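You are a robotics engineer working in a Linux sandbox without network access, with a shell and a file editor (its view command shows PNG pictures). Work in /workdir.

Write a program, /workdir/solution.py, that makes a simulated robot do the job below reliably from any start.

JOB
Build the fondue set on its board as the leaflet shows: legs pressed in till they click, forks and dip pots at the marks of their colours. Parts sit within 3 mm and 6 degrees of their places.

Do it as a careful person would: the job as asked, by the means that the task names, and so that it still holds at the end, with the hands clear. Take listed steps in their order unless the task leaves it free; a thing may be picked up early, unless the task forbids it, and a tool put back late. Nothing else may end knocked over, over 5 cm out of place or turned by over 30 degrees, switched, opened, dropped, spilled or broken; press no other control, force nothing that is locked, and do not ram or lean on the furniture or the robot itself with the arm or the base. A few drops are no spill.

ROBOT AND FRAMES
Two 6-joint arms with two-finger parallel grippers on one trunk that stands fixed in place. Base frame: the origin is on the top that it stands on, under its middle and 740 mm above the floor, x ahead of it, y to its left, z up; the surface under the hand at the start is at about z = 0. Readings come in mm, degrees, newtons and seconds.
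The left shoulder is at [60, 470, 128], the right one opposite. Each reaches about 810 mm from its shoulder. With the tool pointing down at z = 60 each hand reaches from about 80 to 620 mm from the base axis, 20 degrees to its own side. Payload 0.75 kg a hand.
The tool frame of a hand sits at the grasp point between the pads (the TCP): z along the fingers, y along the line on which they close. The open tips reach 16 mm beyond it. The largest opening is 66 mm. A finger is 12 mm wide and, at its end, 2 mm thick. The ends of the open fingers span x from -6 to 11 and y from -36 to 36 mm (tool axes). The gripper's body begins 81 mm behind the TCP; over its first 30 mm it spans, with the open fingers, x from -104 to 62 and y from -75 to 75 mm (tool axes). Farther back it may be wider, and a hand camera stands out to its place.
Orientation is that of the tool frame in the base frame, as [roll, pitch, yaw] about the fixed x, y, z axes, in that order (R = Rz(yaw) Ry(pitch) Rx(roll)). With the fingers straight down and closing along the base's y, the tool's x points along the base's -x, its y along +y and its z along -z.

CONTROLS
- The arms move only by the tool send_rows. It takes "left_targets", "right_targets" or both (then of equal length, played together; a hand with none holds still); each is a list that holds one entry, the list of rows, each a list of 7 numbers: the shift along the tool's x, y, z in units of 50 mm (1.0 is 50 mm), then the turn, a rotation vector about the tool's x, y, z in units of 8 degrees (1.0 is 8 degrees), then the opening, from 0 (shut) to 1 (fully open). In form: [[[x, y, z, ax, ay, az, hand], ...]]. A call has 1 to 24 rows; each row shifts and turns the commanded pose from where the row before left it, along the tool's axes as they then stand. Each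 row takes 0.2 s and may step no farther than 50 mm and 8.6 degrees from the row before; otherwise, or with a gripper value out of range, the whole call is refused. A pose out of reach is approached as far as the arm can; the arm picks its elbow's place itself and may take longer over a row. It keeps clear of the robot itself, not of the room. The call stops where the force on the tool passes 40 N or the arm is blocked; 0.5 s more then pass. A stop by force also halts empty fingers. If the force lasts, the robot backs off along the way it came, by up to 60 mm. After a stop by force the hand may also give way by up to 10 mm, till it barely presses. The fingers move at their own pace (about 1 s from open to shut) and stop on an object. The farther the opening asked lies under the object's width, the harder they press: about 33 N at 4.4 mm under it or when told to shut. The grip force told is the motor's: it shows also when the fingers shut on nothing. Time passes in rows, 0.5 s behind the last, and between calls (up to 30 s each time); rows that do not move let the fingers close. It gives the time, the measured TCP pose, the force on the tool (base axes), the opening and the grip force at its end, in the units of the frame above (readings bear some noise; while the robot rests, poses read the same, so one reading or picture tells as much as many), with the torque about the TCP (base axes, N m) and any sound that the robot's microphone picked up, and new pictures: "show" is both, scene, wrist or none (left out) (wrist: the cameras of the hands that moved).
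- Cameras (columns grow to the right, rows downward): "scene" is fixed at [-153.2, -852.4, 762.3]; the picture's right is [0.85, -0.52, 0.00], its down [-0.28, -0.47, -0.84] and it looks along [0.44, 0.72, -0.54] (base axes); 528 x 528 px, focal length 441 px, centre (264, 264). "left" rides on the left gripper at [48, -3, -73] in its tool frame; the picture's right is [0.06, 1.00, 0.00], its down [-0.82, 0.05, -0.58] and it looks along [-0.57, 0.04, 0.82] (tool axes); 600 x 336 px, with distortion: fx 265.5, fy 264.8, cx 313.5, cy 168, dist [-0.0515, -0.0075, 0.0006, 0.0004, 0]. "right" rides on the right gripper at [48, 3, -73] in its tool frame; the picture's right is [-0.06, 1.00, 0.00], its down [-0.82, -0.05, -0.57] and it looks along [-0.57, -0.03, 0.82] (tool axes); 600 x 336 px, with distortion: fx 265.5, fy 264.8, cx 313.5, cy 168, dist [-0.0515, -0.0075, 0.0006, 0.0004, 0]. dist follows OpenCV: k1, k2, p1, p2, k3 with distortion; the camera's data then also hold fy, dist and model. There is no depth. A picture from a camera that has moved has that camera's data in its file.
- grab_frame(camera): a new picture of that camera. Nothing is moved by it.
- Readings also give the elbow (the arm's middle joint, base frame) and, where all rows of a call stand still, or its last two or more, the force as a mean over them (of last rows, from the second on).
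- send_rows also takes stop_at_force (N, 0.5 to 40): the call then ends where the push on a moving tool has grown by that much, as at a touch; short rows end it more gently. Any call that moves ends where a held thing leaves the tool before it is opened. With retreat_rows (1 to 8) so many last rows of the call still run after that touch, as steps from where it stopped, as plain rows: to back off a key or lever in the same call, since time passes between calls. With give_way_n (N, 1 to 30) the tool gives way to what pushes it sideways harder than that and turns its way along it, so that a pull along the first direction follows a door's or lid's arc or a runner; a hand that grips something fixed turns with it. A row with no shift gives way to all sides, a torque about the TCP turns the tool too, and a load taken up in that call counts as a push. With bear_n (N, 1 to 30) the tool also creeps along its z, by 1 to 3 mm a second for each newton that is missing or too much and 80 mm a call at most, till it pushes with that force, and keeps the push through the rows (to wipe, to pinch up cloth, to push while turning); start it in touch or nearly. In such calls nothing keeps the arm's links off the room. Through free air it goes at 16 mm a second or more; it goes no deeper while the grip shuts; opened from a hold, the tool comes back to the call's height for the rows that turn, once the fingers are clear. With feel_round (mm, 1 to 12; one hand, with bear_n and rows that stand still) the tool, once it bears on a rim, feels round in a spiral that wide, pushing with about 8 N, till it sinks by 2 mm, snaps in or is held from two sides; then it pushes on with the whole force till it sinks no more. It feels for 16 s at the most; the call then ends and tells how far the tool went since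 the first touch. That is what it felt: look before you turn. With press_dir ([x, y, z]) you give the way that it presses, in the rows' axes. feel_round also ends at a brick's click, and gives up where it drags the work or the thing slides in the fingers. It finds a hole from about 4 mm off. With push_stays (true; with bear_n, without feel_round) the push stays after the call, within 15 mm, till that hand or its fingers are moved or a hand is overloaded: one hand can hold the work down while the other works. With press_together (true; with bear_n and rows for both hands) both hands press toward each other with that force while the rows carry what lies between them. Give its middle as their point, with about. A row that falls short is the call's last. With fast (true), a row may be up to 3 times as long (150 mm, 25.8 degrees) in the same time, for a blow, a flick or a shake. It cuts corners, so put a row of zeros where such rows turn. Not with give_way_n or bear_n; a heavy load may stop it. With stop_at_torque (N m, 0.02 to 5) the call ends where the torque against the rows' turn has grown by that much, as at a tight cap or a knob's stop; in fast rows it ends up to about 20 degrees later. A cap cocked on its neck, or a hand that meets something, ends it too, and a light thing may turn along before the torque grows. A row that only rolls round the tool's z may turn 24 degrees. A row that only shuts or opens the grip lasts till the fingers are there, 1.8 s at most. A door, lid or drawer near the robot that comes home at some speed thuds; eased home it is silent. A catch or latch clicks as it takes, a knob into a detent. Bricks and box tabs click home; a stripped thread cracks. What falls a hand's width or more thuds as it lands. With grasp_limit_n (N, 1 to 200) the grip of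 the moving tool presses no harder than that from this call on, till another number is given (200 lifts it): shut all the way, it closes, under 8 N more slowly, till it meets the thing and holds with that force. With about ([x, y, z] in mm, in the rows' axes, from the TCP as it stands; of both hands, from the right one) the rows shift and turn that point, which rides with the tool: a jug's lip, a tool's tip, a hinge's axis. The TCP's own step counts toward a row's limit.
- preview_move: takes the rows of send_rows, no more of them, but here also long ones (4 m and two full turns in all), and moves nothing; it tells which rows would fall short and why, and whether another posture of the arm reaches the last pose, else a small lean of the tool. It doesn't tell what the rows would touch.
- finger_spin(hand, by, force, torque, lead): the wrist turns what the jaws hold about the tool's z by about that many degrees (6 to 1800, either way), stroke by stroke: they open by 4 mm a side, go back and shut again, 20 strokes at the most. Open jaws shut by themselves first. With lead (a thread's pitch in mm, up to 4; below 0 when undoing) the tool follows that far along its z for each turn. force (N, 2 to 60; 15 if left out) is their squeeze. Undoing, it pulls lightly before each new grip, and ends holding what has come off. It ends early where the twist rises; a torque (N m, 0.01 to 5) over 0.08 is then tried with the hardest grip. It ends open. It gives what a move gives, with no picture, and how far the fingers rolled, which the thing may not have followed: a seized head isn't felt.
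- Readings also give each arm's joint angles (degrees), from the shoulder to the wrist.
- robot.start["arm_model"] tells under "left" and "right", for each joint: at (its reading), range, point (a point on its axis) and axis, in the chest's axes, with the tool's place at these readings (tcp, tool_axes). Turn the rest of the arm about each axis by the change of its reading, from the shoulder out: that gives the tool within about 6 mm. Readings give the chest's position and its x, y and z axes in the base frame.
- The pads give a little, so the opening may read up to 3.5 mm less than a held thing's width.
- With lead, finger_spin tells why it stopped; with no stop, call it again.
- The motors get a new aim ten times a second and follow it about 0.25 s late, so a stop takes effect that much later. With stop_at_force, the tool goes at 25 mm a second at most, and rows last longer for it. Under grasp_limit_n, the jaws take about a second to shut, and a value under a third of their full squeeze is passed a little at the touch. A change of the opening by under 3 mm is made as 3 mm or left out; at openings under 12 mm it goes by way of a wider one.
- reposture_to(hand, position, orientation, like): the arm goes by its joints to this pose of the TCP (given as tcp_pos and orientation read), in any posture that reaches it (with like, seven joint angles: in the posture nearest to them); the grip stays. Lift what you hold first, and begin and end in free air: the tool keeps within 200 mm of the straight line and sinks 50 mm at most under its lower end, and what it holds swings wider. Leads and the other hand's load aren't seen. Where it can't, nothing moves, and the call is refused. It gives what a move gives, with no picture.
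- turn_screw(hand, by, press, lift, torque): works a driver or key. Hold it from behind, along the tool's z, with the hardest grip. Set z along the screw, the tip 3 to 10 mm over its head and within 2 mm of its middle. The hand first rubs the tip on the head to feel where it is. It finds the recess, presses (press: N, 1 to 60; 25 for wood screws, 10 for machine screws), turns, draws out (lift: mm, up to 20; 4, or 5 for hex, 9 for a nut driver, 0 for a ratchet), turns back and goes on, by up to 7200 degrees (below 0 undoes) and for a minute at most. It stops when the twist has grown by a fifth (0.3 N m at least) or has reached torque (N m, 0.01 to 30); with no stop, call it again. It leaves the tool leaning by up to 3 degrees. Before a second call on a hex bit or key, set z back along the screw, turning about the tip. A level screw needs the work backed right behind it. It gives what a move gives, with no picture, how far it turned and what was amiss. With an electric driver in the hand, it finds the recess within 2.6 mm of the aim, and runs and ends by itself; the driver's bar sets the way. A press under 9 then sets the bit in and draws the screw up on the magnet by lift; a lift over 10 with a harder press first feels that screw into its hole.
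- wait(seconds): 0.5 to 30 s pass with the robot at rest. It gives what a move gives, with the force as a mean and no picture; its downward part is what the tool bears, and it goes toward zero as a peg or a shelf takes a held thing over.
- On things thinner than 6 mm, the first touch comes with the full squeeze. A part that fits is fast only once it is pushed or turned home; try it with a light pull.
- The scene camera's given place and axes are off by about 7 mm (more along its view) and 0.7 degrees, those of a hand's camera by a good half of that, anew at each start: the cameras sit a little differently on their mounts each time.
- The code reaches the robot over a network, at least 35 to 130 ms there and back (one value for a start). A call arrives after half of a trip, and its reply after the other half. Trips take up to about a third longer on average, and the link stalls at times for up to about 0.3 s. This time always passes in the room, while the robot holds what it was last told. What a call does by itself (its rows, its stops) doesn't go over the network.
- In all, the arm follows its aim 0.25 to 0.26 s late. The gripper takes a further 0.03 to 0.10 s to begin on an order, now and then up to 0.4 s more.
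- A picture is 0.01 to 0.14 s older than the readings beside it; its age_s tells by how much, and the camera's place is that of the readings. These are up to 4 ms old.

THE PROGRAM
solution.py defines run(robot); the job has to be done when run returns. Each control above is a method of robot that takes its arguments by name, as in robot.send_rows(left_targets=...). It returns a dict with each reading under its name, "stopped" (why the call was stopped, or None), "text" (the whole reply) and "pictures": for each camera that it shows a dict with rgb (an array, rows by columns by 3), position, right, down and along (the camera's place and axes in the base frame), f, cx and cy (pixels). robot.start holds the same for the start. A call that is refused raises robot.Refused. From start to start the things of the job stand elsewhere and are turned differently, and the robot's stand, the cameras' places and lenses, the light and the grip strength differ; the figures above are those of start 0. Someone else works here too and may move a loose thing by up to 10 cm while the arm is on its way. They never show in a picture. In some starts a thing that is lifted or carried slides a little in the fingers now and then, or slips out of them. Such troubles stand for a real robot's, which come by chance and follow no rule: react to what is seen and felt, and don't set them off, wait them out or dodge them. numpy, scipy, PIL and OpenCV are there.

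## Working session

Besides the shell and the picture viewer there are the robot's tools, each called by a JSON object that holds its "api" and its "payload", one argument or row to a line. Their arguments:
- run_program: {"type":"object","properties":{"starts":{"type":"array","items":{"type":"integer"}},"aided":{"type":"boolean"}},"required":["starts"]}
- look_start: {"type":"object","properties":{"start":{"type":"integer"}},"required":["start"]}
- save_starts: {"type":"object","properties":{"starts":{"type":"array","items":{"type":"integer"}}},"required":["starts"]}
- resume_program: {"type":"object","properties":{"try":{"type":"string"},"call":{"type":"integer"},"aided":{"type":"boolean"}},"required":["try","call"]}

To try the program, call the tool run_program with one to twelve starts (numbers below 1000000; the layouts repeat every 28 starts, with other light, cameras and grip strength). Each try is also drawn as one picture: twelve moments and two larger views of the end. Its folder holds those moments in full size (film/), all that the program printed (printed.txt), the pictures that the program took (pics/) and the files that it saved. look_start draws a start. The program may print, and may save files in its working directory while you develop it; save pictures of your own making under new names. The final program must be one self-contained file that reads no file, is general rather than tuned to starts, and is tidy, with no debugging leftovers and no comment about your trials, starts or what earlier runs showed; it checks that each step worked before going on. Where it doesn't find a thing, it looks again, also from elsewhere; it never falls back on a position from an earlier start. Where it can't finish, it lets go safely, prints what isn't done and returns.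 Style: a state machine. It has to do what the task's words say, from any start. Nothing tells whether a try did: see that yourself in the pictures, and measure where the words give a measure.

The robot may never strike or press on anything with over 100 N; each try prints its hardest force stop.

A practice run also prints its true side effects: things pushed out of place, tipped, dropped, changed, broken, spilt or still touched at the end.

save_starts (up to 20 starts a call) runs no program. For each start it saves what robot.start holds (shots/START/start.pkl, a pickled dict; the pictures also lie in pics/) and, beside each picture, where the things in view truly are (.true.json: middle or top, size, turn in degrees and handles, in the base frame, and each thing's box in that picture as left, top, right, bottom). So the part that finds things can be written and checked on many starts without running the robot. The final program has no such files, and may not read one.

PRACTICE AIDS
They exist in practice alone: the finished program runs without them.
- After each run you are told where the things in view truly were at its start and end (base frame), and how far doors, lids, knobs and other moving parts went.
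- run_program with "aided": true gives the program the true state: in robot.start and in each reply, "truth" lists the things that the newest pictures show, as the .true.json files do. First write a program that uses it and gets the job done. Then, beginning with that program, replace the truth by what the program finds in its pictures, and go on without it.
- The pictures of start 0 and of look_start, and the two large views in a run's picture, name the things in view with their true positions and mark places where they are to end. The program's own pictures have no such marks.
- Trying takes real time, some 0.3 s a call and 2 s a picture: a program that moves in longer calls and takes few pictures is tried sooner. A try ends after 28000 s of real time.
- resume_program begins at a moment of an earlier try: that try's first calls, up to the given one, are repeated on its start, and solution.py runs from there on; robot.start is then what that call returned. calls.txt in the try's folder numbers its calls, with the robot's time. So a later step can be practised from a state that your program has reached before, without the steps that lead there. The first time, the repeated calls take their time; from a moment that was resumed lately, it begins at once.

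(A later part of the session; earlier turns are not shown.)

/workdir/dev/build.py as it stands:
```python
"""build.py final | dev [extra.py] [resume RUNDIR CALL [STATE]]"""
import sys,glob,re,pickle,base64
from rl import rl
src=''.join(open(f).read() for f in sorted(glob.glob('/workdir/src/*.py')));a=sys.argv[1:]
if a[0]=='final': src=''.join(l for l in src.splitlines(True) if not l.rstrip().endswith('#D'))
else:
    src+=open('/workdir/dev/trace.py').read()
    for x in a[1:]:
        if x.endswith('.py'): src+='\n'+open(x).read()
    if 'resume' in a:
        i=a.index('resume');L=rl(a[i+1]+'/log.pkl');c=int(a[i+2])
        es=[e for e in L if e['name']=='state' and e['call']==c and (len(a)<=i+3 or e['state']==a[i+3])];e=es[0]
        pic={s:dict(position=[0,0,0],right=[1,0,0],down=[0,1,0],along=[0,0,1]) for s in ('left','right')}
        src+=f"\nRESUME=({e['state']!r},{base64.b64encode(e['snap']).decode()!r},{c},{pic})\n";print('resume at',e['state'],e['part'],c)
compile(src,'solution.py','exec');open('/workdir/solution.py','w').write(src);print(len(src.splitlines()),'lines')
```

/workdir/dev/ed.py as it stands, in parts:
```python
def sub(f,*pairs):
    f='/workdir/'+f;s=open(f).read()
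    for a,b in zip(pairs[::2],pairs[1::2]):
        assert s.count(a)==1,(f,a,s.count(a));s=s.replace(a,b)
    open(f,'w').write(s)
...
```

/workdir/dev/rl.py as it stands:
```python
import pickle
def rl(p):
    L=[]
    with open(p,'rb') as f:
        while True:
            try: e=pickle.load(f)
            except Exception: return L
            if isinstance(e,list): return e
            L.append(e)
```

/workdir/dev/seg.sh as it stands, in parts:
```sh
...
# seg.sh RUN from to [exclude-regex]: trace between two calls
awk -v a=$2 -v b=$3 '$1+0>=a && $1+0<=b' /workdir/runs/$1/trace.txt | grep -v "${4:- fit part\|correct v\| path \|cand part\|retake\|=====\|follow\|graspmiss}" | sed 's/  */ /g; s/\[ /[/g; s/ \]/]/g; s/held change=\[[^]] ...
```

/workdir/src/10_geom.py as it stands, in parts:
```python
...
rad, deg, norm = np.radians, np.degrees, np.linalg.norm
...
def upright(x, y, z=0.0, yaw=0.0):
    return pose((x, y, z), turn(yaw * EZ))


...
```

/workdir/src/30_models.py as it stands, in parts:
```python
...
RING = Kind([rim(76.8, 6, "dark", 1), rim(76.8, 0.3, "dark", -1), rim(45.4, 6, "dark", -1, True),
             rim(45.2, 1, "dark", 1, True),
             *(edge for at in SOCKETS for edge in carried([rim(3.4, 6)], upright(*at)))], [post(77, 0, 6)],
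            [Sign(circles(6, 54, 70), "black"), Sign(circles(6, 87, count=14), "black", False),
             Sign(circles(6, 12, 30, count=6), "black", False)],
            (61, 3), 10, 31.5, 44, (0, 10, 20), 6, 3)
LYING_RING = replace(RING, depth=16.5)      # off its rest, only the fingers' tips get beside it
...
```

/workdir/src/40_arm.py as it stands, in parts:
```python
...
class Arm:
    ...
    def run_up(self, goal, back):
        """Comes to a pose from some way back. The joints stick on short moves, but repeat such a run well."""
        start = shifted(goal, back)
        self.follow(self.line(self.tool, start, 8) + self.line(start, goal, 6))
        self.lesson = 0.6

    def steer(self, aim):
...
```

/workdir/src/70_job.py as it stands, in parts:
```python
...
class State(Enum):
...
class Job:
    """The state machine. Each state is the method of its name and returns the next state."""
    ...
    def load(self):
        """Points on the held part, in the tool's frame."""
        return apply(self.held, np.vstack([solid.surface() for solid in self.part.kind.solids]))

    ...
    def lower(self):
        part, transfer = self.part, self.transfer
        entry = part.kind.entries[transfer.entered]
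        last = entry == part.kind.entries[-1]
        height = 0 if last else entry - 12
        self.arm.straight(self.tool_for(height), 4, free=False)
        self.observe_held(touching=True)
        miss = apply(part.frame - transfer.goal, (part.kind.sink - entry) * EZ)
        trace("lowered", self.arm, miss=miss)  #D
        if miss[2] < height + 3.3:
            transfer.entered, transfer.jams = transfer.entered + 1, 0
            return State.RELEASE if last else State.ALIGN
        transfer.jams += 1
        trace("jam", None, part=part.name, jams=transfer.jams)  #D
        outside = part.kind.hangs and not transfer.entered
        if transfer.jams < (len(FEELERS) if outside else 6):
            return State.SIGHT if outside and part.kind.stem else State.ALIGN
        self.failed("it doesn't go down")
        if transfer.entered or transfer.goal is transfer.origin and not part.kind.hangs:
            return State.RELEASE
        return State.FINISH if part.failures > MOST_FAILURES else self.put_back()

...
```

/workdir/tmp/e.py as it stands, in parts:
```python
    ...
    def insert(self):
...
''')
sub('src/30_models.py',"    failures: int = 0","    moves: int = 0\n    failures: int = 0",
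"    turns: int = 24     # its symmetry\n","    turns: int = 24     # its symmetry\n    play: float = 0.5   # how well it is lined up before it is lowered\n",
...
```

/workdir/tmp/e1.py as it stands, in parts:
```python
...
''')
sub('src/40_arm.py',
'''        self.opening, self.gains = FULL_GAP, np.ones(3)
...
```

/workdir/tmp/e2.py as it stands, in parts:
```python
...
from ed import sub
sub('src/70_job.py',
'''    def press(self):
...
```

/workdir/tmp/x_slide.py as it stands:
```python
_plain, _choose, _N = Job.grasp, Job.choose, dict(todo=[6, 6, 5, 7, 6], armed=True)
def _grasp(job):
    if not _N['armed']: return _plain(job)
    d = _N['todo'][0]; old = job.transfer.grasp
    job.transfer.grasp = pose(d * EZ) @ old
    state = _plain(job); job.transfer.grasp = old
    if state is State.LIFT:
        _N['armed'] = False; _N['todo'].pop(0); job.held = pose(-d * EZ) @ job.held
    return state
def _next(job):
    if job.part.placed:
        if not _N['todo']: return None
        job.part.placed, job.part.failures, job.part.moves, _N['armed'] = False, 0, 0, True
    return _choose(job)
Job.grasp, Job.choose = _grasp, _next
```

```bash
cd /workdir && export OMP_NUM_THREADS=1 OPENBLAS_NUM_THREADS=1 && python3 - <<'E'
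import pickle,numpy as np
np.set_printoptions(precision=2,suppress=True,linewidth=160)
S=pickle.load(open('tmp/osc.pkl','rb'))
print(len(S),np.bincount([len(s) for s in S]))
for k in range(6):
    A=np.array([s[k] for s in S if len(s)>k+1]);B=np.array([s[k+1] for s in S if len(s)>k+1])
    print(k,len(A),'rms miss',np.sqrt((A[:,6:8]**2).sum(1).mean()).round(2),'->',np.sqrt((B[:,6:8]**2).sum(1).mean()).round(2),'xy slope',((A[:,6:8]*B[:,6:8]).sum()/(A[:,6:8]**2).sum()).round(2),'slope',(A[:,:6]*B[:,:6]).sum(0)/(A[:,:6]**2).sum(0),'rms',np.sqrt((B[:,:6]**2).mean(0)))
# by whether the way flipped
for j in range(6):
    P=[(s[k][j],s[k+1][j],s[k][8+j]!=s[k+1][8+j],s[k][14+j],s[k+1][14+j]) for s in S for k in range(len(s)-1)]
    P=np.array(P,float)
    out=[]
    for name,m in (('same,moved',(P[:,2]==0)&(P[:,4]>0)),('same,still',(P[:,2]==0)&(P[:,4]==0)),('flip',P[:,2]==1)):
        if m.sum()>3: out.append(f"{name} n={m.sum()} slope {(P[m,0]@P[m,1])/(P[m,0]@P[m,0]):.2f} rms {np.sqrt((P[m,0]**2).mean()):.2f}->{np.sqrt((P[m,1]**2).mean()):.2f}")
    print('J',j+1,' | '.join(out))
E
```

```text
738 [  0 158 185 152  85  67  33  58]
0 580 rms miss 1.61 -> 1.4 xy slope -0.1 slope [-0.14  0.02 -0.17 -0.39 -0.29 -0.39] rms [0.14 0.22 0.33 0.2  0.28 0.26]
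1 395 rms miss 1.66 -> 1.42 xy slope -0.27 slope [-0.23 -0.24 -0.18 -0.5  -0.15 -0.41] rms [0.15 0.22 0.33 0.21 0.26 0.25]
2 243 rms miss 1.75 -> 1.5 xy slope -0.34 slope [-0.25 -0.33 -0.19 -0.58 -0.29 -0.35] rms [0.15 0.24 0.38 0.23 0.29 0.25]
3 158 rms miss 1.79 -> 1.42 xy slope -0.39 slope [-0.43 -0.23 -0.16 -0.53 -0.28 -0.6 ] rms [0.14 0.19 0.31 0.22 0.24 0.25]
4 91 rms miss 1.78 -> 1.67 xy slope -0.55 slope [-0.45 -0.4  -0.2  -0.81 -0.26 -0.54] rms [0.16 0.22 0.41 0.29 0.31 0.27]
5 58 rms miss 1.98 -> 1.82 xy slope -0.66 slope [-0.51 -0.44 -0.43 -0.54 -0.4  -0.41] rms [0.15 0.23 0.43 0.25 0.32 0.27]
J 1 same,moved n=81 slope 0.17 rms 0.20->0.14 | same,still n=1045 slope 0.64 rms 0.09->0.11 | flip n=399 slope -0.59 rms 0.25->0.21
J 2 same,moved n=1360 slope -0.02 rms 0.23->0.20 | same,still n=57 slope 0.94 rms 0.11->0.23 | flip n=108 slope -0.71 rms 0.41->0.42
J 3 same,moved n=1525 slope -0.19 rms 0.36->0.34
J 4 same,moved n=312 slope -0.24 rms 0.24->0.22 | same,still n=701 slope 0.41 rms 0.09->0.13 | flip n=512 slope -0.72 rms 0.31->0.30
J 5 same,moved n=1525 slope -0.26 rms 0.28->0.28
J 6 same,moved n=552 slope -0.25 rms 0.27->0.26 | same,still n=463 slope 0.27 rms 0.09->0.18 | flip n=510 slope -0.62 rms 0.31->0.29
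```

```bash
cd /workdir && cat src/60_scene.py; cat dev/ed.py
```

```text
# ---------------------------------------------------------------- what stands where

STANDING = spread(6, 6, 0.7, 0.7, 0.7, 5)
NEARBY = spread(6, 6, 1.2, 0.1, 0.1, 3)
CLOSE_BY = spread(1.2, 1.2, 1.2, 0.05, 0.05, 0.3)
LEVEL = spread(3, 3, 0.3, 0.2, 0.2, 3)
ASKEW = spread(3, 3, 3, 3, 3, 3)
STUCK = spread(3, 3, 6, 0.2, 0.2, 3)
SWIVELLED = spread(0.5, 0.5, 0.5, 0.2, 0.2, 3)
TABLE_PLACES = places_around((0, 0), (372, 900), 6)


class Scene:
    """The fixtures and the parts, as far as they have been seen."""

    def __init__(self):
        self.parts = parts_in_order()
        self.fixtures, self.surroundings = {"board": BOARD}, []

    def solids(self, without=None):
        groups = [*self.fixtures.values(), *(part.solids for part in self.parts if part is not without)]
        return [solid for group in groups for solid in group]

    def obstacles(self, without=None):
        return self.solids(without) + self.surroundings

    def mask(self, view, frame, kind, without):
        """Hides what may stand between the camera and a part at this frame."""
        middle, eye = apply(frame, kind.pinch[1] * EZ), view.eye[:3, 3]
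        rays = np.linspace(middle, eye, 30)[1:].T
        reach = kind.solids[0].half[0] + 25
        lowest = apply(frame, kind.shows_from * EZ)[2]
        before = [solid for solid in self.solids(without) if solid is not BOARD[0] and solid.top > lowest + 2
                  and solid.distance(rays).min() < reach and solid.distance(eye) < norm(middle - eye)]
        return view.cover([solid.surface(20) for solid in before], 2)

    def fit(self, part, views, guess, prior=STANDING, pivot=None, windows=(12, 9, 6, 4, 2.5, 2)):
        sights = [(view, self.mask(view, guess, part.kind, part), part.kind.edges) for view in views]
        fit = fit_outline(sights, guess, prior, pivot, windows, floor_under(guess))
        trace("fit", None, part=part.name, views=views, masks=[s[1] for s in sights], guess=guess, fit=fit)  #D
        return fit

    def resting(self, part, views, frame):
        """Fits a part as resting level at the frame's height, unless it clearly doesn't."""
        other, snug = (self.fit(part, views, frame, prior) for prior in (STUCK if part.kind.hangs else ASKEW, LEVEL))
        return snug if snug.score > 0.78 * other.score else other

    def sights(self, views):
        return [(view, view.cover([BOARD[1].surface(40)], 0)) for view in views]

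    def heights(self, part, places):
        """The top of whatever the part would stand on at each place."""
        heights = np.zeros(len(places))
        for solid in self.obstacles(part):
            distances = solid.distance(np.c_[places[:, :2], np.full(len(places), solid.frame[2, 3])].T)
            heights = np.maximum(heights, solid.top * (distances < 0.4 * part.kind.solids[0].half[0]))
        return heights

    def confirm(self, part, views, candidates):
        """The frame of the part if its outline shows at one of the (score, frame) candidates."""
        found, sights = [], self.sights(views)
        for score, guess in candidates:
            middle = apply(guess, part.kind.pinch[1] * EZ)
            showing = [view for view, mask in sights if shows(view, view.hidden if part.kind.hangs else mask, middle)]
            near = sorted(showing, key=lambda view: norm(view.eye[:3, 3] - middle))[:3]
            if score > 0.5 and near:
                frame = upright(*self.fit(part, near, guess).frame[:2, 3], guess[2, 3])
                if part.kind is RING:
                    frame = frame @ upright(0, 0, 0, ring_yaw(near, frame))
                if part.kind is POT:
                    frame = handle_search(views, frame)[1]
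                fit = (self.resting(part, near, frame) if part.handled
                       else self.fit(part, near, frame, windows=(5, 4, 2.5, 2)))
                trace("cand", None, part=part.name, score=score, fit=fit)  #D
                if fit.matched > 25 and fit.share > 0.45:
                    found.append((score * fit.share, fit.frame if part.handled else level(fit.frame, guess[2, 3])))
        return max(found, key=lambda entry: entry[0])[1] if found else None

    def find_leaflet(self, views):
        places = places_around((250, 50), (130, 250), 10, rad(np.arange(-36, 37, 3)))
        score, frame = best_places(LEAFLET_SIGNS, self.sights(views), places)[0]
        trace("leaflet", None, score=score, frame=frame)  #D
        if score > 0.7:
            self.fixtures["leaflet"] = carried(LEAFLET, frame)

    def find_rack(self, views):
        """Finds the rack by the forks that are still in it, and with it all that it holds."""
        sights = self.sights(views)
        stock = [part for part in self.parts if part.in_rack]
        forks = [part for part in stock if part.kind is not LEG]
        if len(forks) < 2:
            return
        signs = [replace(sign, points=apply(part.stored, sign.points)) for part in forks for sign in part.kind.signs]
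        edges = [edge for part in forks for edge in carried(part.kind.edges, part.stored)]
        places = places_around((0, 560), (300, 360), 8, rad(np.arange(-84, 85, 6)))
        score, frame = best_places(signs, sights, places)[0]
        near = [(view, mask, edges) for view, mask in sights if shows(view, mask, frame[:3, 3] + 150 * EZ)]
        if score > 0.55 and near:
            fit = fit_outline(near, frame, spread(6, 6, 1, 0.3, 0.3, 4))
            trace("rack", None, score=score, fit=fit)  #D
            if fit.share > 0.35:
                self.fixtures["rack"] = carried(RACK, level(fit.frame, 0))
                for part in stock:
                    part.frame = level(fit.frame, 0) @ part.stored

    def find_on_table(self, part, views):
        on_stand = part.kind is RING and not part.handled
        places = TABLE_PLACES[self.heights(part, TABLE_PLACES) <= RING_STAND_TOP * on_stand]
        candidates = best_places(part.kind.signs, self.sights(views), places, RING_STAND_TOP * on_stand, 3)
        part.frame = self.confirm(part, views, candidates)
        if on_stand and part.frame is not None:
            self.fixtures["stand"] = carried(RING_STAND, level(part.frame, 0))

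    def find_near(self, part, views, last):
        """Looks for a part at its last place, in its seat, and on whatever there is around."""
        candidates = [(1, level(frame)) for frame in [last] + [part.seat] * part.handled]
        if not part.kind.hangs and part.kind is not LEG_PIN:
            places = places_around(last[:2, 3], 180, 4)
            heights = self.heights(part, places)
            for z in np.unique(heights[heights < 170]):
                candidates += best_places(part.kind.signs, self.sights(views), places[heights == z], z, 3)
        part.frame = self.confirm(part, views, candidates)
        if part.frame is None and part.in_rack:
            self.find_rack(views)

    def find_all(self, views):
        """Looks for whatever is still missing. Tells whether all has been found."""
        if "leaflet" not in self.fixtures:
            self.find_leaflet(views)
        if any(part.in_rack and part.frame is None for part in self.parts):
            self.find_rack(views)
        for part in sorted(self.parts, key=lambda part: part.kind is BURNER):
            if part.frame is None and part.stored is None:
                self.find_on_table(part, views)
        return "leaflet" in self.fixtures and all(part.frame is not None for part in self.parts)


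def floor_under(frame):
    """The height under which a part is hidden in the board."""
    return BOARD_TOP if BOARD[0].distance((*frame[:2, 3], 1))[0] == 0 else -np.inf


def shows(view, mask, point):
    return view.depth(point) > 40 and sample(mask, view.project(point[None, None]), 1)[0, 0] == 0


def handle_search(views, frame):
    """Whether the pot's handle shows clearly, by its colour or its outline, and the frame turned its way."""
    sights = [(view, view.cover([apply(frame, POT.solids[0].surface())], 1)) for view in views]
    places = places_around(frame[:2, 3], 0, 1, rad(np.arange(0, 360, 2)))
    score, turned = best_places(HANDLE_SIGNS, sights, places, frame[2, 3])[0]
    outline = fit_outline([(*sight, POT.edges[3:]) for sight in sights], turned, SWIVELLED, windows=(6, 4, 2.5, 2))
    trace("handle", None, score=score, outline=outline.score, turned=turned, view=views[-1])  #D
    return score > 0.8 or score > 0.45 and outline.score > 16, turned


def ring_yaw(views, frame):
    """The turn at which the ring's three holes differ most from the band round them."""
    def contrast(view, yaw):
        holes = apply(upright(*frame[:3, 3], yaw), np.c_[SOCKETS, np.full(3, 6.0)])[:, None]
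        inner, outer = (view.project(holes + circles(0, radius, count=8)) for radius in (1.8, 6.5))
        change = norm(sample(view.rgb, inner) - np.median(sample(view.rgb, outer), 1)[:, None], axis=-1).mean(1)
        return np.minimum(change, 30) @ (sample(view.hidden, outer, 1).max(1) == 0)
    return max(rad(np.arange(-60, 60, 2)), key=lambda yaw: sum(contrast(view, yaw) for view in views))
def sub(f,*pairs):
    f='/workdir/'+f;s=open(f).read()
    for a,b in zip(pairs[::2],pairs[1::2]):
        assert s.count(a)==1,(f,a,s.count(a));s=s.replace(a,b)
    open(f,'w').write(s)
def between(f,a,b,new):
    f='/workdir/'+f;s=open(f).read();assert s.count(a)==1,(a,s.count(a));i=s.index(a);j=s.index(b,i+1) if b else len(s);open(f,'w').write(s[:i]+new+s[j:])
```

```bash
cd /workdir && grep -H "jam " runs/0[2-4]*/trace.txt | grep -v "fork\|leg" | sed 's/runs\///; s/\/trace.txt//' | cut -c1-110 | awk '{print}' | tail -60; ls runs/0[2-4]*/trace.txt | wc -l
```

```text
021_start62:425 854   jam part=trivet ring jams=1
021_start62:431 864   jam part=trivet ring jams=2
021_start62:437 873   jam part=trivet ring jams=3
021_start62:443 883   jam part=trivet ring jams=4
021_start62:486 954   jam part=trivet ring jams=1
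021_start62:664 1248   jam part=green dip pot jams=1
027_start83:296 544   jam part=trivet ring jams=1
028_start79:357 590   jam part=trivet ring jams=1
028_start79:363 598   jam part=trivet ring jams=2
028_start79:402 652   jam part=trivet ring jams=1
028_start79:408 661   jam part=trivet ring jams=2
031_start201:357 628   jam part=pot jams=1
031_start201:369 645   jam part=pot jams=2
031_start201:373 651   jam part=pot jams=3
031_start201:385 669   jam part=pot jams=4
031_start202:502 839   jam part=blue dip pot jams=1
037_start1034:520 877   jam part=green dip pot jams=1
57
```

```bash
cd /workdir && grep -n "lowered\|aligned\|failed\|halt\|jam \|verify\|state " runs/044_start239/trace.txt | cut -c1-150 | head -70
```

```text
39:296 520 l aligned miss=[-0.62 -0.54 12.19]
44:298 522 l aligned miss=[-0.54  0.81 13.44]
49:300 525 l aligned miss=[ 1.54  1.41 14.14]
54:302 528 l aligned miss=[-1.32 -1.69 13.93]
59:304 531 l aligned miss=[-0.25  2.4  13.19]
64:306 534 l aligned miss=[ 0.49 -1.12 13.91]
69:308 537 l aligned miss=[ 0.85  1.51 13.6 ]
75:310 539 l lowered miss=[ 0.31 -0.65  0.52]
82:313 544   verify part=trivet ring miss=[-0.32 -0.17 -0.6   0.13 -0.08 -1.49] heard=[]
109:324 557   halt reason=stopped in row 5 (left hand): the held thing left the tool; the commanded pose is now the measured one
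111:324 557   failed part=trivet ring reason=stopped
360:349 601 l aligned miss=[-0.97 -0.71 12.29]
365:351 604 l aligned miss=[-0.91 -0.39 13.53]
370:353 606 l aligned miss=[-0.48 -0.79 14.91]
375:355 609 l aligned miss=[-0.43  0.41 13.25]
381:357 612 l lowered miss=[-0.32  0.01  0.01]
388:360 616   verify part=trivet ring miss=[-0.36 -0.06 -0.44 -0.15  0.08  1.89] heard=[]
417:372 631   halt reason=stopped in row 6 (left hand): the held thing left the tool; the commanded pose is now the measured one
419:372 631   failed part=trivet ring reason=stopped
661:397 674 l aligned miss=[-0.74  0.48 13.28]
666:399 677 l aligned miss=[-0.05 -0.43 13.94]
672:401 680 l lowered miss=[0.2  0.27 0.24]
679:404 684   verify part=trivet ring miss=[ 0.15  0.07 -0.3  -0.09  0.07 -1.57] heard=[]
719:419 702 l aligned miss=[ 0.14 -1.05 13.22]
724:421 704 l aligned miss=[-0.3  -0.4  13.81]
730:423 707 l lowered miss=[-0.04  0.29 -0.1 ]
737:426 712   verify part=trivet ring miss=[-0.1   0.36 -0.39 -0.1   0.13  1.77] heard=[]
```

```bash
cd /workdir && for r in 021_start62 027_start83 028_start79 031_start201; do echo == $r; grep -B1 "jam part=trivet\|jam part=pot" runs/$r/trace.txt | grep lowered | cut -c1-100; grep "verify part=trivet\|verify part=pot" runs/$r/trace.txt | cut -c1-120; done; grep -h "verify part=trivet" runs/03[17]*/trace.txt | cut -c1-120
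```

```text
== 021_start62
425 854 r lowered miss=[0.15 1.03 4.24]
431 864 r lowered miss=[0.24 1.07 4.02]
437 873 r lowered miss=[ 1.41 -0.42  3.91]
443 883 r lowered miss=[1.14 1.53 3.53]
486 954 r lowered miss=[1.07 0.68 3.35]
463 915   verify part=trivet ring miss=[ 0.58 -0.36 -0.18 -0.12 -0.23  1.29] heard=[]
503 981   verify part=trivet ring miss=[ 0.13 -0.56 -0.28  0.16 -0.03 -1.09] heard=[]
537 1042   verify part=pot miss=[-0.09 -0.98  1.35 -0.43  0.29 -0.99] heard=[]
== 027_start83
296 544 l lowered miss=[-0.63 -1.44  4.76]
315 572   verify part=trivet ring miss=[ 0.79  0.61 -0.6  -0.02  0.24 -1.11] heard=[]
383 688   verify part=pot miss=[-0.78 -0.78  0.94 -0.08  0.05  2.55] heard=[]
== 028_start79
357 590 l lowered miss=[ 0.73 -0.57  4.54]
363 598 l lowered miss=[ 1.4  -1.14  4.24]
402 652 l lowered miss=[-0.61 -0.91  4.9 ]
408 661 l lowered miss=[-1.07 -1.05  4.63]
374 614   verify part=trivet ring miss=[-2.56 -1.4   3.51 -2.82 -1.98  0.61] heard=[]
427 688   verify part=trivet ring miss=[-0.21  0.35 -0.37  0.02 -0.2  -0.56] heard=[]
== 031_start201
357 628 l lowered miss=[-2.35 -1.83  7.81]
369 645 l lowered miss=[ 1.51 -1.09  9.84]
373 651 l lowered miss=[-3.26 -1.42  6.39]
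385 669 l lowered miss=[-2.43 -1.17  4.34]
302 534   verify part=trivet ring miss=[-0.64  0.51 -0.06 -0.1  -0.01  2.28] heard=[]
333 587   verify part=pot miss=[ 0.12  0.25 -0.01  0.07  0.02  0.44] heard=[]
407 702   verify part=pot miss=[-0.58 -0.12  0.6  -0.1   0.08 -0.34] heard=[]
382 658   verify part=trivet ring miss=[ 0.12 -0.54 -0.33  0.12  0.04  0.86] heard=[]
302 534   verify part=trivet ring miss=[-0.64  0.51 -0.06 -0.1  -0.01  2.28] heard=[]
393 672   verify part=trivet ring miss=[-0.19 -1.45 -0.23  0.13  0.04 -0.57] heard=[]
278 472   verify part=trivet ring miss=[ 0.25  0.29 -0.03 -0.07  0.01  1.56] heard=[]
280 524   verify part=trivet ring miss=[ 0.03  0.09 -0.16 -0.1   0.11 -0.29] heard=[]
268 476   verify part=trivet ring miss=[-0.63 -0.29  0.06 -0.08 -0.01  0.33] heard=[]
290 506   verify part=trivet ring miss=[-0.37 -0.14 -0.48  0.15 -0.03  1.73] heard=[]
296 510   verify part=trivet ring miss=[-0.7  -0.07 -0.16 -0.2   0.01  0.23] heard=[]
298 503   verify part=trivet ring miss=[-0.1   0.35 -0.17 -0.15  0.07  1.63] heard=[]
293 529   verify part=trivet ring miss=[-0.07 -0.1  -0.43 -0.01  0.17 -1.06] heard=[]
320 597   verify part=trivet ring miss=[-0.62  0.33 -0.19 -0.    0.07 -1.73] heard=[]
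```

```bash
cd /workdir && export OMP_NUM_THREADS=1 OPENBLAS_NUM_THREADS=1 && cp -r src tmp/src_v3 && python3 - <<'E'
import sys;sys.path.insert(0,'dev')
from ed import sub
sub('src/40_arm.py',"        self.lesson = 0.6\n","        self.lesson = 0.5 * (self.way == [[0], [1]])\n")
sub('src/30_models.py',"(61, 3), 10, 31.5","(61, 3), 5, 31.5")
sub('src/70_job.py',"""        if transfer.entered or transfer.goal is transfer.origin and not part.kind.hangs:
            return State.RELEASE
""","""        rests_safely = part.kind is RING or transfer.goal is transfer.origin and not part.kind.hangs
        if transfer.entered or rests_safely:
            return State.RELEASE
""")
E
cat tmp/plan_all.py; python3 dev/build.py dev && bash tmp/pa.sh 'ring|X|NOP'
```

```text
import sys;sys.path.insert(0,'dev')
import lib
from lib import *
import json,time,types
Bd=pickle.load(open('tmp/boards.pkl','rb'))
def world(s):
    st=pickle.load(open(f'shots/{s}/start.pkl','rb'));T={}
    for c in ('scene','left','right'):
        for t in json.load(open(f'shots/{s}/pics/000_{c}.true.json'))['things']: T[t['name']]=t
    W=inverse(upright(*Bd[s][0]));arms=[Arm(types.SimpleNamespace(start=st),x) for x in ('left','right')]
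    for a in arms: a.base=W@a.shoulder;a.q=overlook(a,0,250)
    P=parts_in_order();fix=BOARD+carried(ROBOT,W)+carried(LEAFLET,upright(290,60,0,0))
    fk=[(n,t) for n,t in T.items() if 'fork' in n];n,t=fk[0];yaw=rad(t['yaw']+90)
    rack=W@upright(*t['centre'][:2],0,yaw)@upright(*-np.array(RACK_FORKS[n.split()[0]]));fix+=carried(RACK,rack)
    for p in P:
        c=p.name.split()[0]
        if c=='leg': p.frame=rack@upright(*RACK_LEGS[int(p.name[-1])-1],9)
        elif 'fork' in p.name: p.frame=rack@upright(*RACK_FORKS[c],26)
        else:
            m=[t for n,t in T.items() if n.endswith(p.name) and (p.name!='pot' or n=='fondue pot') or p.name=='snuffer' and 'snuff' in n]
            if not m: continue
            t=m[0];p.frame=W@upright(*t['centre'][:2],t['foot_top_z'][0],rad(t['yaw']+90))
            if p.name=='pot': p.frame=p.frame@upright(-29,0)
            if 'ring' in p.name: fix+=carried(RING_STAND,shifted(p.frame,-18*EZ))
    return arms,P,fix
if __name__=='__main__':
  log=[];lib.trace=lambda n,a,**k:log.append((n,a.side,k))
  for s in map(int,sys.argv[1:]):
    arms,P,fix=world(s);o=[];t0=time.time()
    for p in P:
        if p.frame is None: o.append(p.name[:6]+'?');continue
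        txt=''
        for leg in range(3):
            so=fix+[x for q in P if q is not p for x in q.solids];t=plan_transfer(arms,p,so);k=[l for l in log if l[0]=='plan'][-1][2]
            if t is None: txt+='XXX';break
            txt+=f"{t.arm.side[0].upper()}{k['style'][1]}:{k['cost']:.0f}"+('' if t.final else f"@{k['goal'].astype(int).tolist()}".replace(' ',''))
            a=t.arm;load=apply(inverse(t.grasp),np.vstack([x.surface() for x in p.kind.solids]));up=(p.kind.sink+HOVER)*EZ
            for goal,g,so2,ld,nxt in ((backed_off(p.frame@t.grasp),p.kind.opening,so+p.solids,None,shifted(p.frame@t.grasp,up)),(shifted(t.goal@t.grasp,up),p.kind.width,so,load,backed_off(t.goal@t.grasp))):
                c=plan_path(a,a.joints_for(goal),g,so2,ld);sh=log[-1][2]['short']
                if c is None: txt+='(NOPATH)'
                elif sh>0: txt+=f'(s{sh:.0f})'
                a.q=a.joints_for(nxt)
            p.frame=t.goal
            if t.final: break
        p.frame=p.seat;o.append(p.name[:2]+p.name[-1]+' '+txt)
    print(s,Bd[s][0].round(),round(time.time()-t0),'s',' | '.join(o),flush=True)
1960 lines
```

```bash
cd /workdir && cat tmp/pa0.txt tmp/pa1.txt | sort -n | sed -E 's/^([0-9]+) .*\| (trg [^|]*)\|.*/\1 \2/' | tr '\n' ';'; echo; cat tmp/pa0.txt tmp/pa1.txt | grep -c "XXX\|NOPATH"
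```

```text
0 trg L0:1 ;1 trg L0:0 ;2 trg L0:0 ;3 trg L0:0 ;4 trg R20:2 ;5 trg L0:1 ;6 trg R20:2 ;7 trg R20:1 ;8 trg L0:1 ;9 trg L10:1 ;10 trg L10:1 ;11 trg L0:0 ;12 trg L0:0 ;13 trg L10:1 ;14 trg L0:0 ;15 trg L0:0(s0) ;16 trg L10:1 ;17 trg L10:1 ;18 trg L0:1 ;19 trg L0:0 ;20 trg L20:1 ;21 trg R10:1(s0) ;22 trg L0:0 ;23 trg L0:1 ;24 trg L0:0 ;25 trg L0:0 ;26 trg L0:0 ;27 trg L0:0 ;
0
```

```bash
cd /workdir && python3 dev/build.py dev tmp/x_slide.py resume runs/041_start239 277 APPROACH
```

```text
resume at APPROACH trivet ring 277
1978 lines
```

{"api": "resume_program", "payload": {
  "try": "041_start239",
  "call": 277,
  "aided": true
}}

```text
start 239: the program ran to its end; ended at 667 s after 134 calls; force stops 0; side effects: none; picture: runs/045_start239/film.png
truly, at the start (base frame, mm): red fondue fork middle [287.0, 646.0, 106.0], turned -70.0 degrees; yellow fondue fork middle [320.0, 700.0, 106.0], turned -70.0 degrees; green fondue fork middle [334.0, 663.0, 106.0], turned -70.0 degrees; blue fondue fork middle [226.0, 666.0, 106.0], turned -70.0 degrees; white fondue fork middle [240.0, 629.0, 106.0], turned -70.0 degrees; purple fondue fork middle [273.0, 683.0, 106.0], turned -70.0 degrees; trivet ring middle [323.0, 458.0, 21.0], turned -93.0 degrees; spirit burner middle [492.0, 292.0, 18.0], turned -111.0 degrees; brass snuffer middle [493.0, 602.0, 12.0], turned -161.0 degrees; fondue pot middle [205.0, -318.0, 32.0], turned -178.0 degrees; fondue pot lid middle [583.0, -261.0, 20.0], turned -178.0 degrees; green dip pot middle [366.0, -187.0, 19.0], turned -55.0 degrees; yellow dip pot middle [153.0, -73.0, 19.0], turned -180.0 degrees; blue dip pot middle [252.0, -151.0, 19.0], turned 38.0 degrees; burner stand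 leg middle [246.0, 584.0, 53.0], turned -70.0 degrees; burner stand leg middle [302.0, 604.0, 53.0], turned -70.0 degrees
truly, at the end (base frame, mm): red fondue fork middle [287.0, 646.0, 106.0], turned -70.0 degrees; blue fondue fork middle [226.0, 666.0, 106.0], turned -70.0 degrees; white fondue fork middle [240.0, 629.0, 106.0], turned -70.0 degrees; trivet ring middle [320.0, 149.0, 96.0], turned 150.0 degrees; spirit burner middle [320.0, 149.0, 29.0], turned -17.0 degrees; brass snuffer middle [321.0, 150.0, 52.0], turned 124.0 degrees; fondue pot middle [205.0, -318.0, 32.0], turned -178.0 degrees; fondue pot lid middle [583.0, -261.0, 20.0], turned -178.0 degrees; green dip pot middle [366.0, -187.0, 19.0], turned -55.0 degrees; yellow dip pot middle [153.0, -73.0, 19.0], turned -180.0 degrees; blue dip pot middle [252.0, -151.0, 19.0], turned 38.0 degrees; burner stand leg middle [287.0, 207.0, 56.0], turned -131.0 degrees; burner stand leg middle [287.0, 93.0, 56.0], turned 118.0 degrees; burner stand leg middle [386.0, 150.0, 56.0], turned 169.0 degrees; fondue board middle [320.0, 150.0, 66.0], turned -90.0 degrees; ring rest middle [323.0, 458.0, 9.0], turned -93.0 degrees
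```

```bash
cd /workdir && grep -n "lowered\|aligned\|failed\|halt\|jam \|verify\|gripping" runs/045_start239/trace.txt | cut -c1-150 | head -70
```

```text
19:287 505 l gripping miss=[-0.66  0.54 -0.67] close=[0.2  0.31 0.15] good=True
39:296 520 l aligned miss=[ 0.16 -1.13 11.86]
44:298 522 l aligned miss=[-0.68  0.48 12.25]
49:300 525 l aligned miss=[-0.5  -0.91 13.73]
54:302 528 l aligned miss=[-0.31 -0.7  12.68]
60:304 531 l lowered miss=[-0.82  0.67  0.51]
67:307 535   verify part=trivet ring miss=[-0.96  0.79 -0.63  0.1  -0.06  0.51] heard=[]
89:315 546 l gripping miss=[-0.02 -0.65 -0.99] close=[0.22 0.01 0.19] good=True
109:323 555 l aligned miss=[ 1.17  0.64 14.51]
114:325 558 l aligned miss=[-1.88 -0.37 13.46]
119:327 560 l aligned miss=[ 0.64 -0.59 14.41]
124:329 563 l aligned miss=[-0.84 -1.75 13.7 ]
129:331 566 l aligned miss=[ 0.59 -0.44 13.74]
135:333 568 l lowered miss=[ 0.23  0.14 -0.09]
142:336 573   verify part=trivet ring miss=[ 0.12  0.14 -0.5  -0.11 -0.    1.66] heard=[]
166:345 586 l gripping miss=[-0.24  0.26 -0.44] close=[-0.01 -0.01  0.38] good=True
186:353 594 l aligned miss=[ 0.02  2.34 12.4 ]
191:355 597 l aligned miss=[ 0.94 -0.19 14.16]
196:357 600 l aligned miss=[ 0.17 -0.03 12.82]
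202:359 602 l lowered miss=[ 0.04 -0.01  0.04]
209:362 607   verify part=trivet ring miss=[ 0.24 -0.04 -0.51 -0.14 -0.01 -0.28] heard=[]
231:370 617 l gripping miss=[-0.35  0.37  0.15] close=[0.1  0.02 0.35] good=True
251:378 626 l aligned miss=[ 0.08 -0.56 13.31]
256:380 628 l aligned miss=[-0.49  0.22 13.84]
262:382 631 l lowered miss=[-0.42 -0.06 -0.6 ]
269:385 635   verify part=trivet ring miss=[-0.58  0.05 -0.51 -0.13  0.05  1.92] heard=[]
289:392 643 l gripping miss=[-0.25  0.6  -0.93] close=[0.1  0.05 0.24] good=True
309:400 651 l aligned miss=[ 0.72  0.54 14.67]
314:402 654 l aligned miss=[-1.41 -0.23 13.38]
319:404 657 l aligned miss=[-0.79  0.72 13.72]
324:406 660 l aligned miss=[ 0.51 -0.6  14.31]
330:408 662 l lowered miss=[-0.18 -0.21 -0.1 ]
337:411 667   verify part=trivet ring miss=[-0.31 -0.36 -0.46 -0.1   0.08  0.37] heard=[]
```

```bash
cd /workdir && cat > tmp/x_ringjam.py <<'E'
_plain, _choose, _N = Job.lift, Job.choose, dict(todo=[(6, 0), (0, 4.5), (3.5, 1.5)], armed=True)
def _lift(job):
    if _N['armed']:
        yaw, side = _N['todo'].pop(0); _N['armed'] = False
        job.transfer.goal = job.transfer.goal @ upright(side, 0, 0, rad(yaw))
    return _plain(job)
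def _next(job):
    if job.part.placed:
        if not _N['todo']: return None
        job.part.placed, job.part.failures, job.part.moves, _N['armed'] = False, 0, 0, True
    return _choose(job)
Job.lift, Job.choose = _lift, _next
E
python3 dev/build.py dev tmp/x_ringjam.py resume runs/041_start239 277 APPROACH
```

```text
resume at APPROACH trivet ring 277
1975 lines
```

{"api": "resume_program", "payload": {
  "try": "041_start239",
  "call": 277,
  "aided": true
}}

```text
start 239: the program ran to its end; ended at 890 s after 281 calls; force stops 0; side effects: none; picture: runs/046_start239/film.png
truly, at the start (base frame, mm): red fondue fork middle [287.0, 646.0, 106.0], turned -70.0 degrees; yellow fondue fork middle [320.0, 700.0, 106.0], turned -70.0 degrees; green fondue fork middle [334.0, 663.0, 106.0], turned -70.0 degrees; blue fondue fork middle [226.0, 666.0, 106.0], turned -70.0 degrees; white fondue fork middle [240.0, 629.0, 106.0], turned -70.0 degrees; purple fondue fork middle [273.0, 683.0, 106.0], turned -70.0 degrees; trivet ring middle [323.0, 458.0, 21.0], turned -93.0 degrees; spirit burner middle [492.0, 292.0, 18.0], turned -111.0 degrees; brass snuffer middle [493.0, 602.0, 12.0], turned -161.0 degrees; fondue pot middle [205.0, -318.0, 32.0], turned -178.0 degrees; fondue pot lid middle [583.0, -261.0, 20.0], turned -178.0 degrees; green dip pot middle [366.0, -187.0, 19.0], turned -55.0 degrees; yellow dip pot middle [153.0, -73.0, 19.0], turned -180.0 degrees; blue dip pot middle [252.0, -151.0, 19.0], turned 38.0 degrees; burner stand leg middle [246.0, 584.0, 53.0], turned -70.0 degrees; burner stand leg middle [302.0, 604.0, 53.0], turned -70.0 degrees
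truly, at the end (base frame, mm): white fondue fork middle [240.0, 629.0, 106.0], turned -70.0 degrees; trivet ring middle [320.0, 150.0, 96.0], turned 30.0 degrees; spirit burner middle [320.0, 149.0, 29.0], turned -17.0 degrees; brass snuffer middle [321.0, 150.0, 52.0], turned 124.0 degrees; fondue pot middle [205.0, -318.0, 32.0], turned -178.0 degrees; fondue pot lid middle [583.0, -261.0, 20.0], turned -178.0 degrees; green dip pot middle [366.0, -187.0, 19.0], turned -55.0 degrees; yellow dip pot middle [153.0, -73.0, 19.0], turned -180.0 degrees; blue dip pot middle [252.0, -151.0, 19.0], turned 38.0 degrees; burner stand leg middle [287.0, 207.0, 56.0], turned -131.0 degrees; burner stand leg middle [287.0, 93.0, 56.0], turned 118.0 degrees; fondue board middle [320.0, 150.0, 66.0], turned -90.0 degrees; fondue leaflet middle [648.0, 183.0, 133.0], turned -90.0 degrees; ring rest middle [323.0, 458.0, 9.0], turned -93.0 degrees
Trouble with the trivet ring: it doesn't go down.
Trouble with the trivet ring: not seated.
Trouble with the trivet ring: it doesn't go down.
Trouble with the trivet ring: not seated.
Trouble with the trivet ring: it doesn't go down.
Trouble with the trivet ring: not seated.
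```

```bash
cd /workdir && grep -n "lowered\|failed\|halt\|verify" runs/046_start239/trace.txt | cut -c1-130 | head -70; python3 - <<'E'
import sys;sys.path.insert(0,'dev')
from lib import *
L=rl('runs/046_start239/log.pkl')
A=[];cur=None
for e in L:
    if e['name']=='state':
        cur=[] if e['state']=='ALIGN' else None
        if cur is not None: A.append(cur)
    if cur is not None and e['name']=='aligned': cur.append(norm(e['miss'][:2]))
print([len(a) for a in A], np.sqrt(np.mean(np.concatenate(A)**2)))
E
```

```text
45:298 522 l lowered miss=[-0.26 -0.31  7.32]
83:312 542 l lowered miss=[-0.37 -0.84  8.32]
106:320 554 l lowered miss=[ 0.35 -0.06  7.2 ]
124:326 562 l lowered miss=[ 0.2  -0.21  6.78]
152:336 576 l lowered miss=[-0.18 -1.35  6.87]
185:348 594 l lowered miss=[-0.    0.79  6.94]
187:348 594   failed part=trivet ring reason=it doesn't go down
194:351 598   verify part=trivet ring miss=[0.55 1.25 5.25 0.22 0.03 0.14] heard=[]
195:351 598   failed part=trivet ring reason=not seated
253:373 632 l lowered miss=[ 0.31  0.19 -0.24]
260:376 637   verify part=trivet ring miss=[ 0.06  0.62 -0.83  0.05  0.16 -0.37] heard=[]
321:399 666 l lowered miss=[-0.07  0.35  4.93]
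349:409 680 l lowered miss=[ 0.96 -0.5   5.15]
367:415 688 l lowered miss=[-0.39 -0.02  5.  ]
385:421 697 l lowered miss=[-0.39 -0.88  3.77]
413:431 711 l lowered miss=[-1.1  -0.56  5.69]
431:437 720 l lowered miss=[1.64 0.64 5.35]
433:437 720   failed part=trivet ring reason=it doesn't go down
440:440 724   verify part=trivet ring miss=[ 1.74  0.77  5.55 -0.19  0.03 -0.31] heard=[]
441:440 724   failed part=trivet ring reason=not seated
501:463 755 l lowered miss=[ 0.1   0.5  -0.39]
508:466 760   verify part=trivet ring miss=[-0.45  0.48 -0.9  -0.07 -0.14 -0.42] heard=[]
554:483 780 l lowered miss=[0.1  0.59 5.36]
587:495 797 l lowered miss=[0.82 0.72 4.39]
610:503 808 l lowered miss=[ 0.29 -0.05  6.3 ]
638:513 823 l lowered miss=[ 0.46 -0.7   5.14]
656:519 831 l lowered miss=[-0.93 -0.65  5.86]
679:527 843 l lowered miss=[1.58 0.39 4.95]
681:527 843   failed part=trivet ring reason=it doesn't go down
688:530 847   verify part=trivet ring miss=[ 1.46  1.53  3.81 -2.84 -1.48 -0.18] heard=[]
689:530 847   failed part=trivet ring reason=not seated
750:555 886 l lowered miss=[-0.6   0.4  -0.21]
757:558 890   verify part=trivet ring miss=[-0.23  0.17 -0.47 -0.03  0.11 -0.23] heard=[]
[1, 6, 3, 2, 4, 5, 3, 4, 4, 2, 2, 4, 2, 3, 1, 5, 3, 4, 2, 3, 3] 0.9563672634500875
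```

```bash
cd /workdir
python3 dev/build.py dev
```

```text
1960 lines
```

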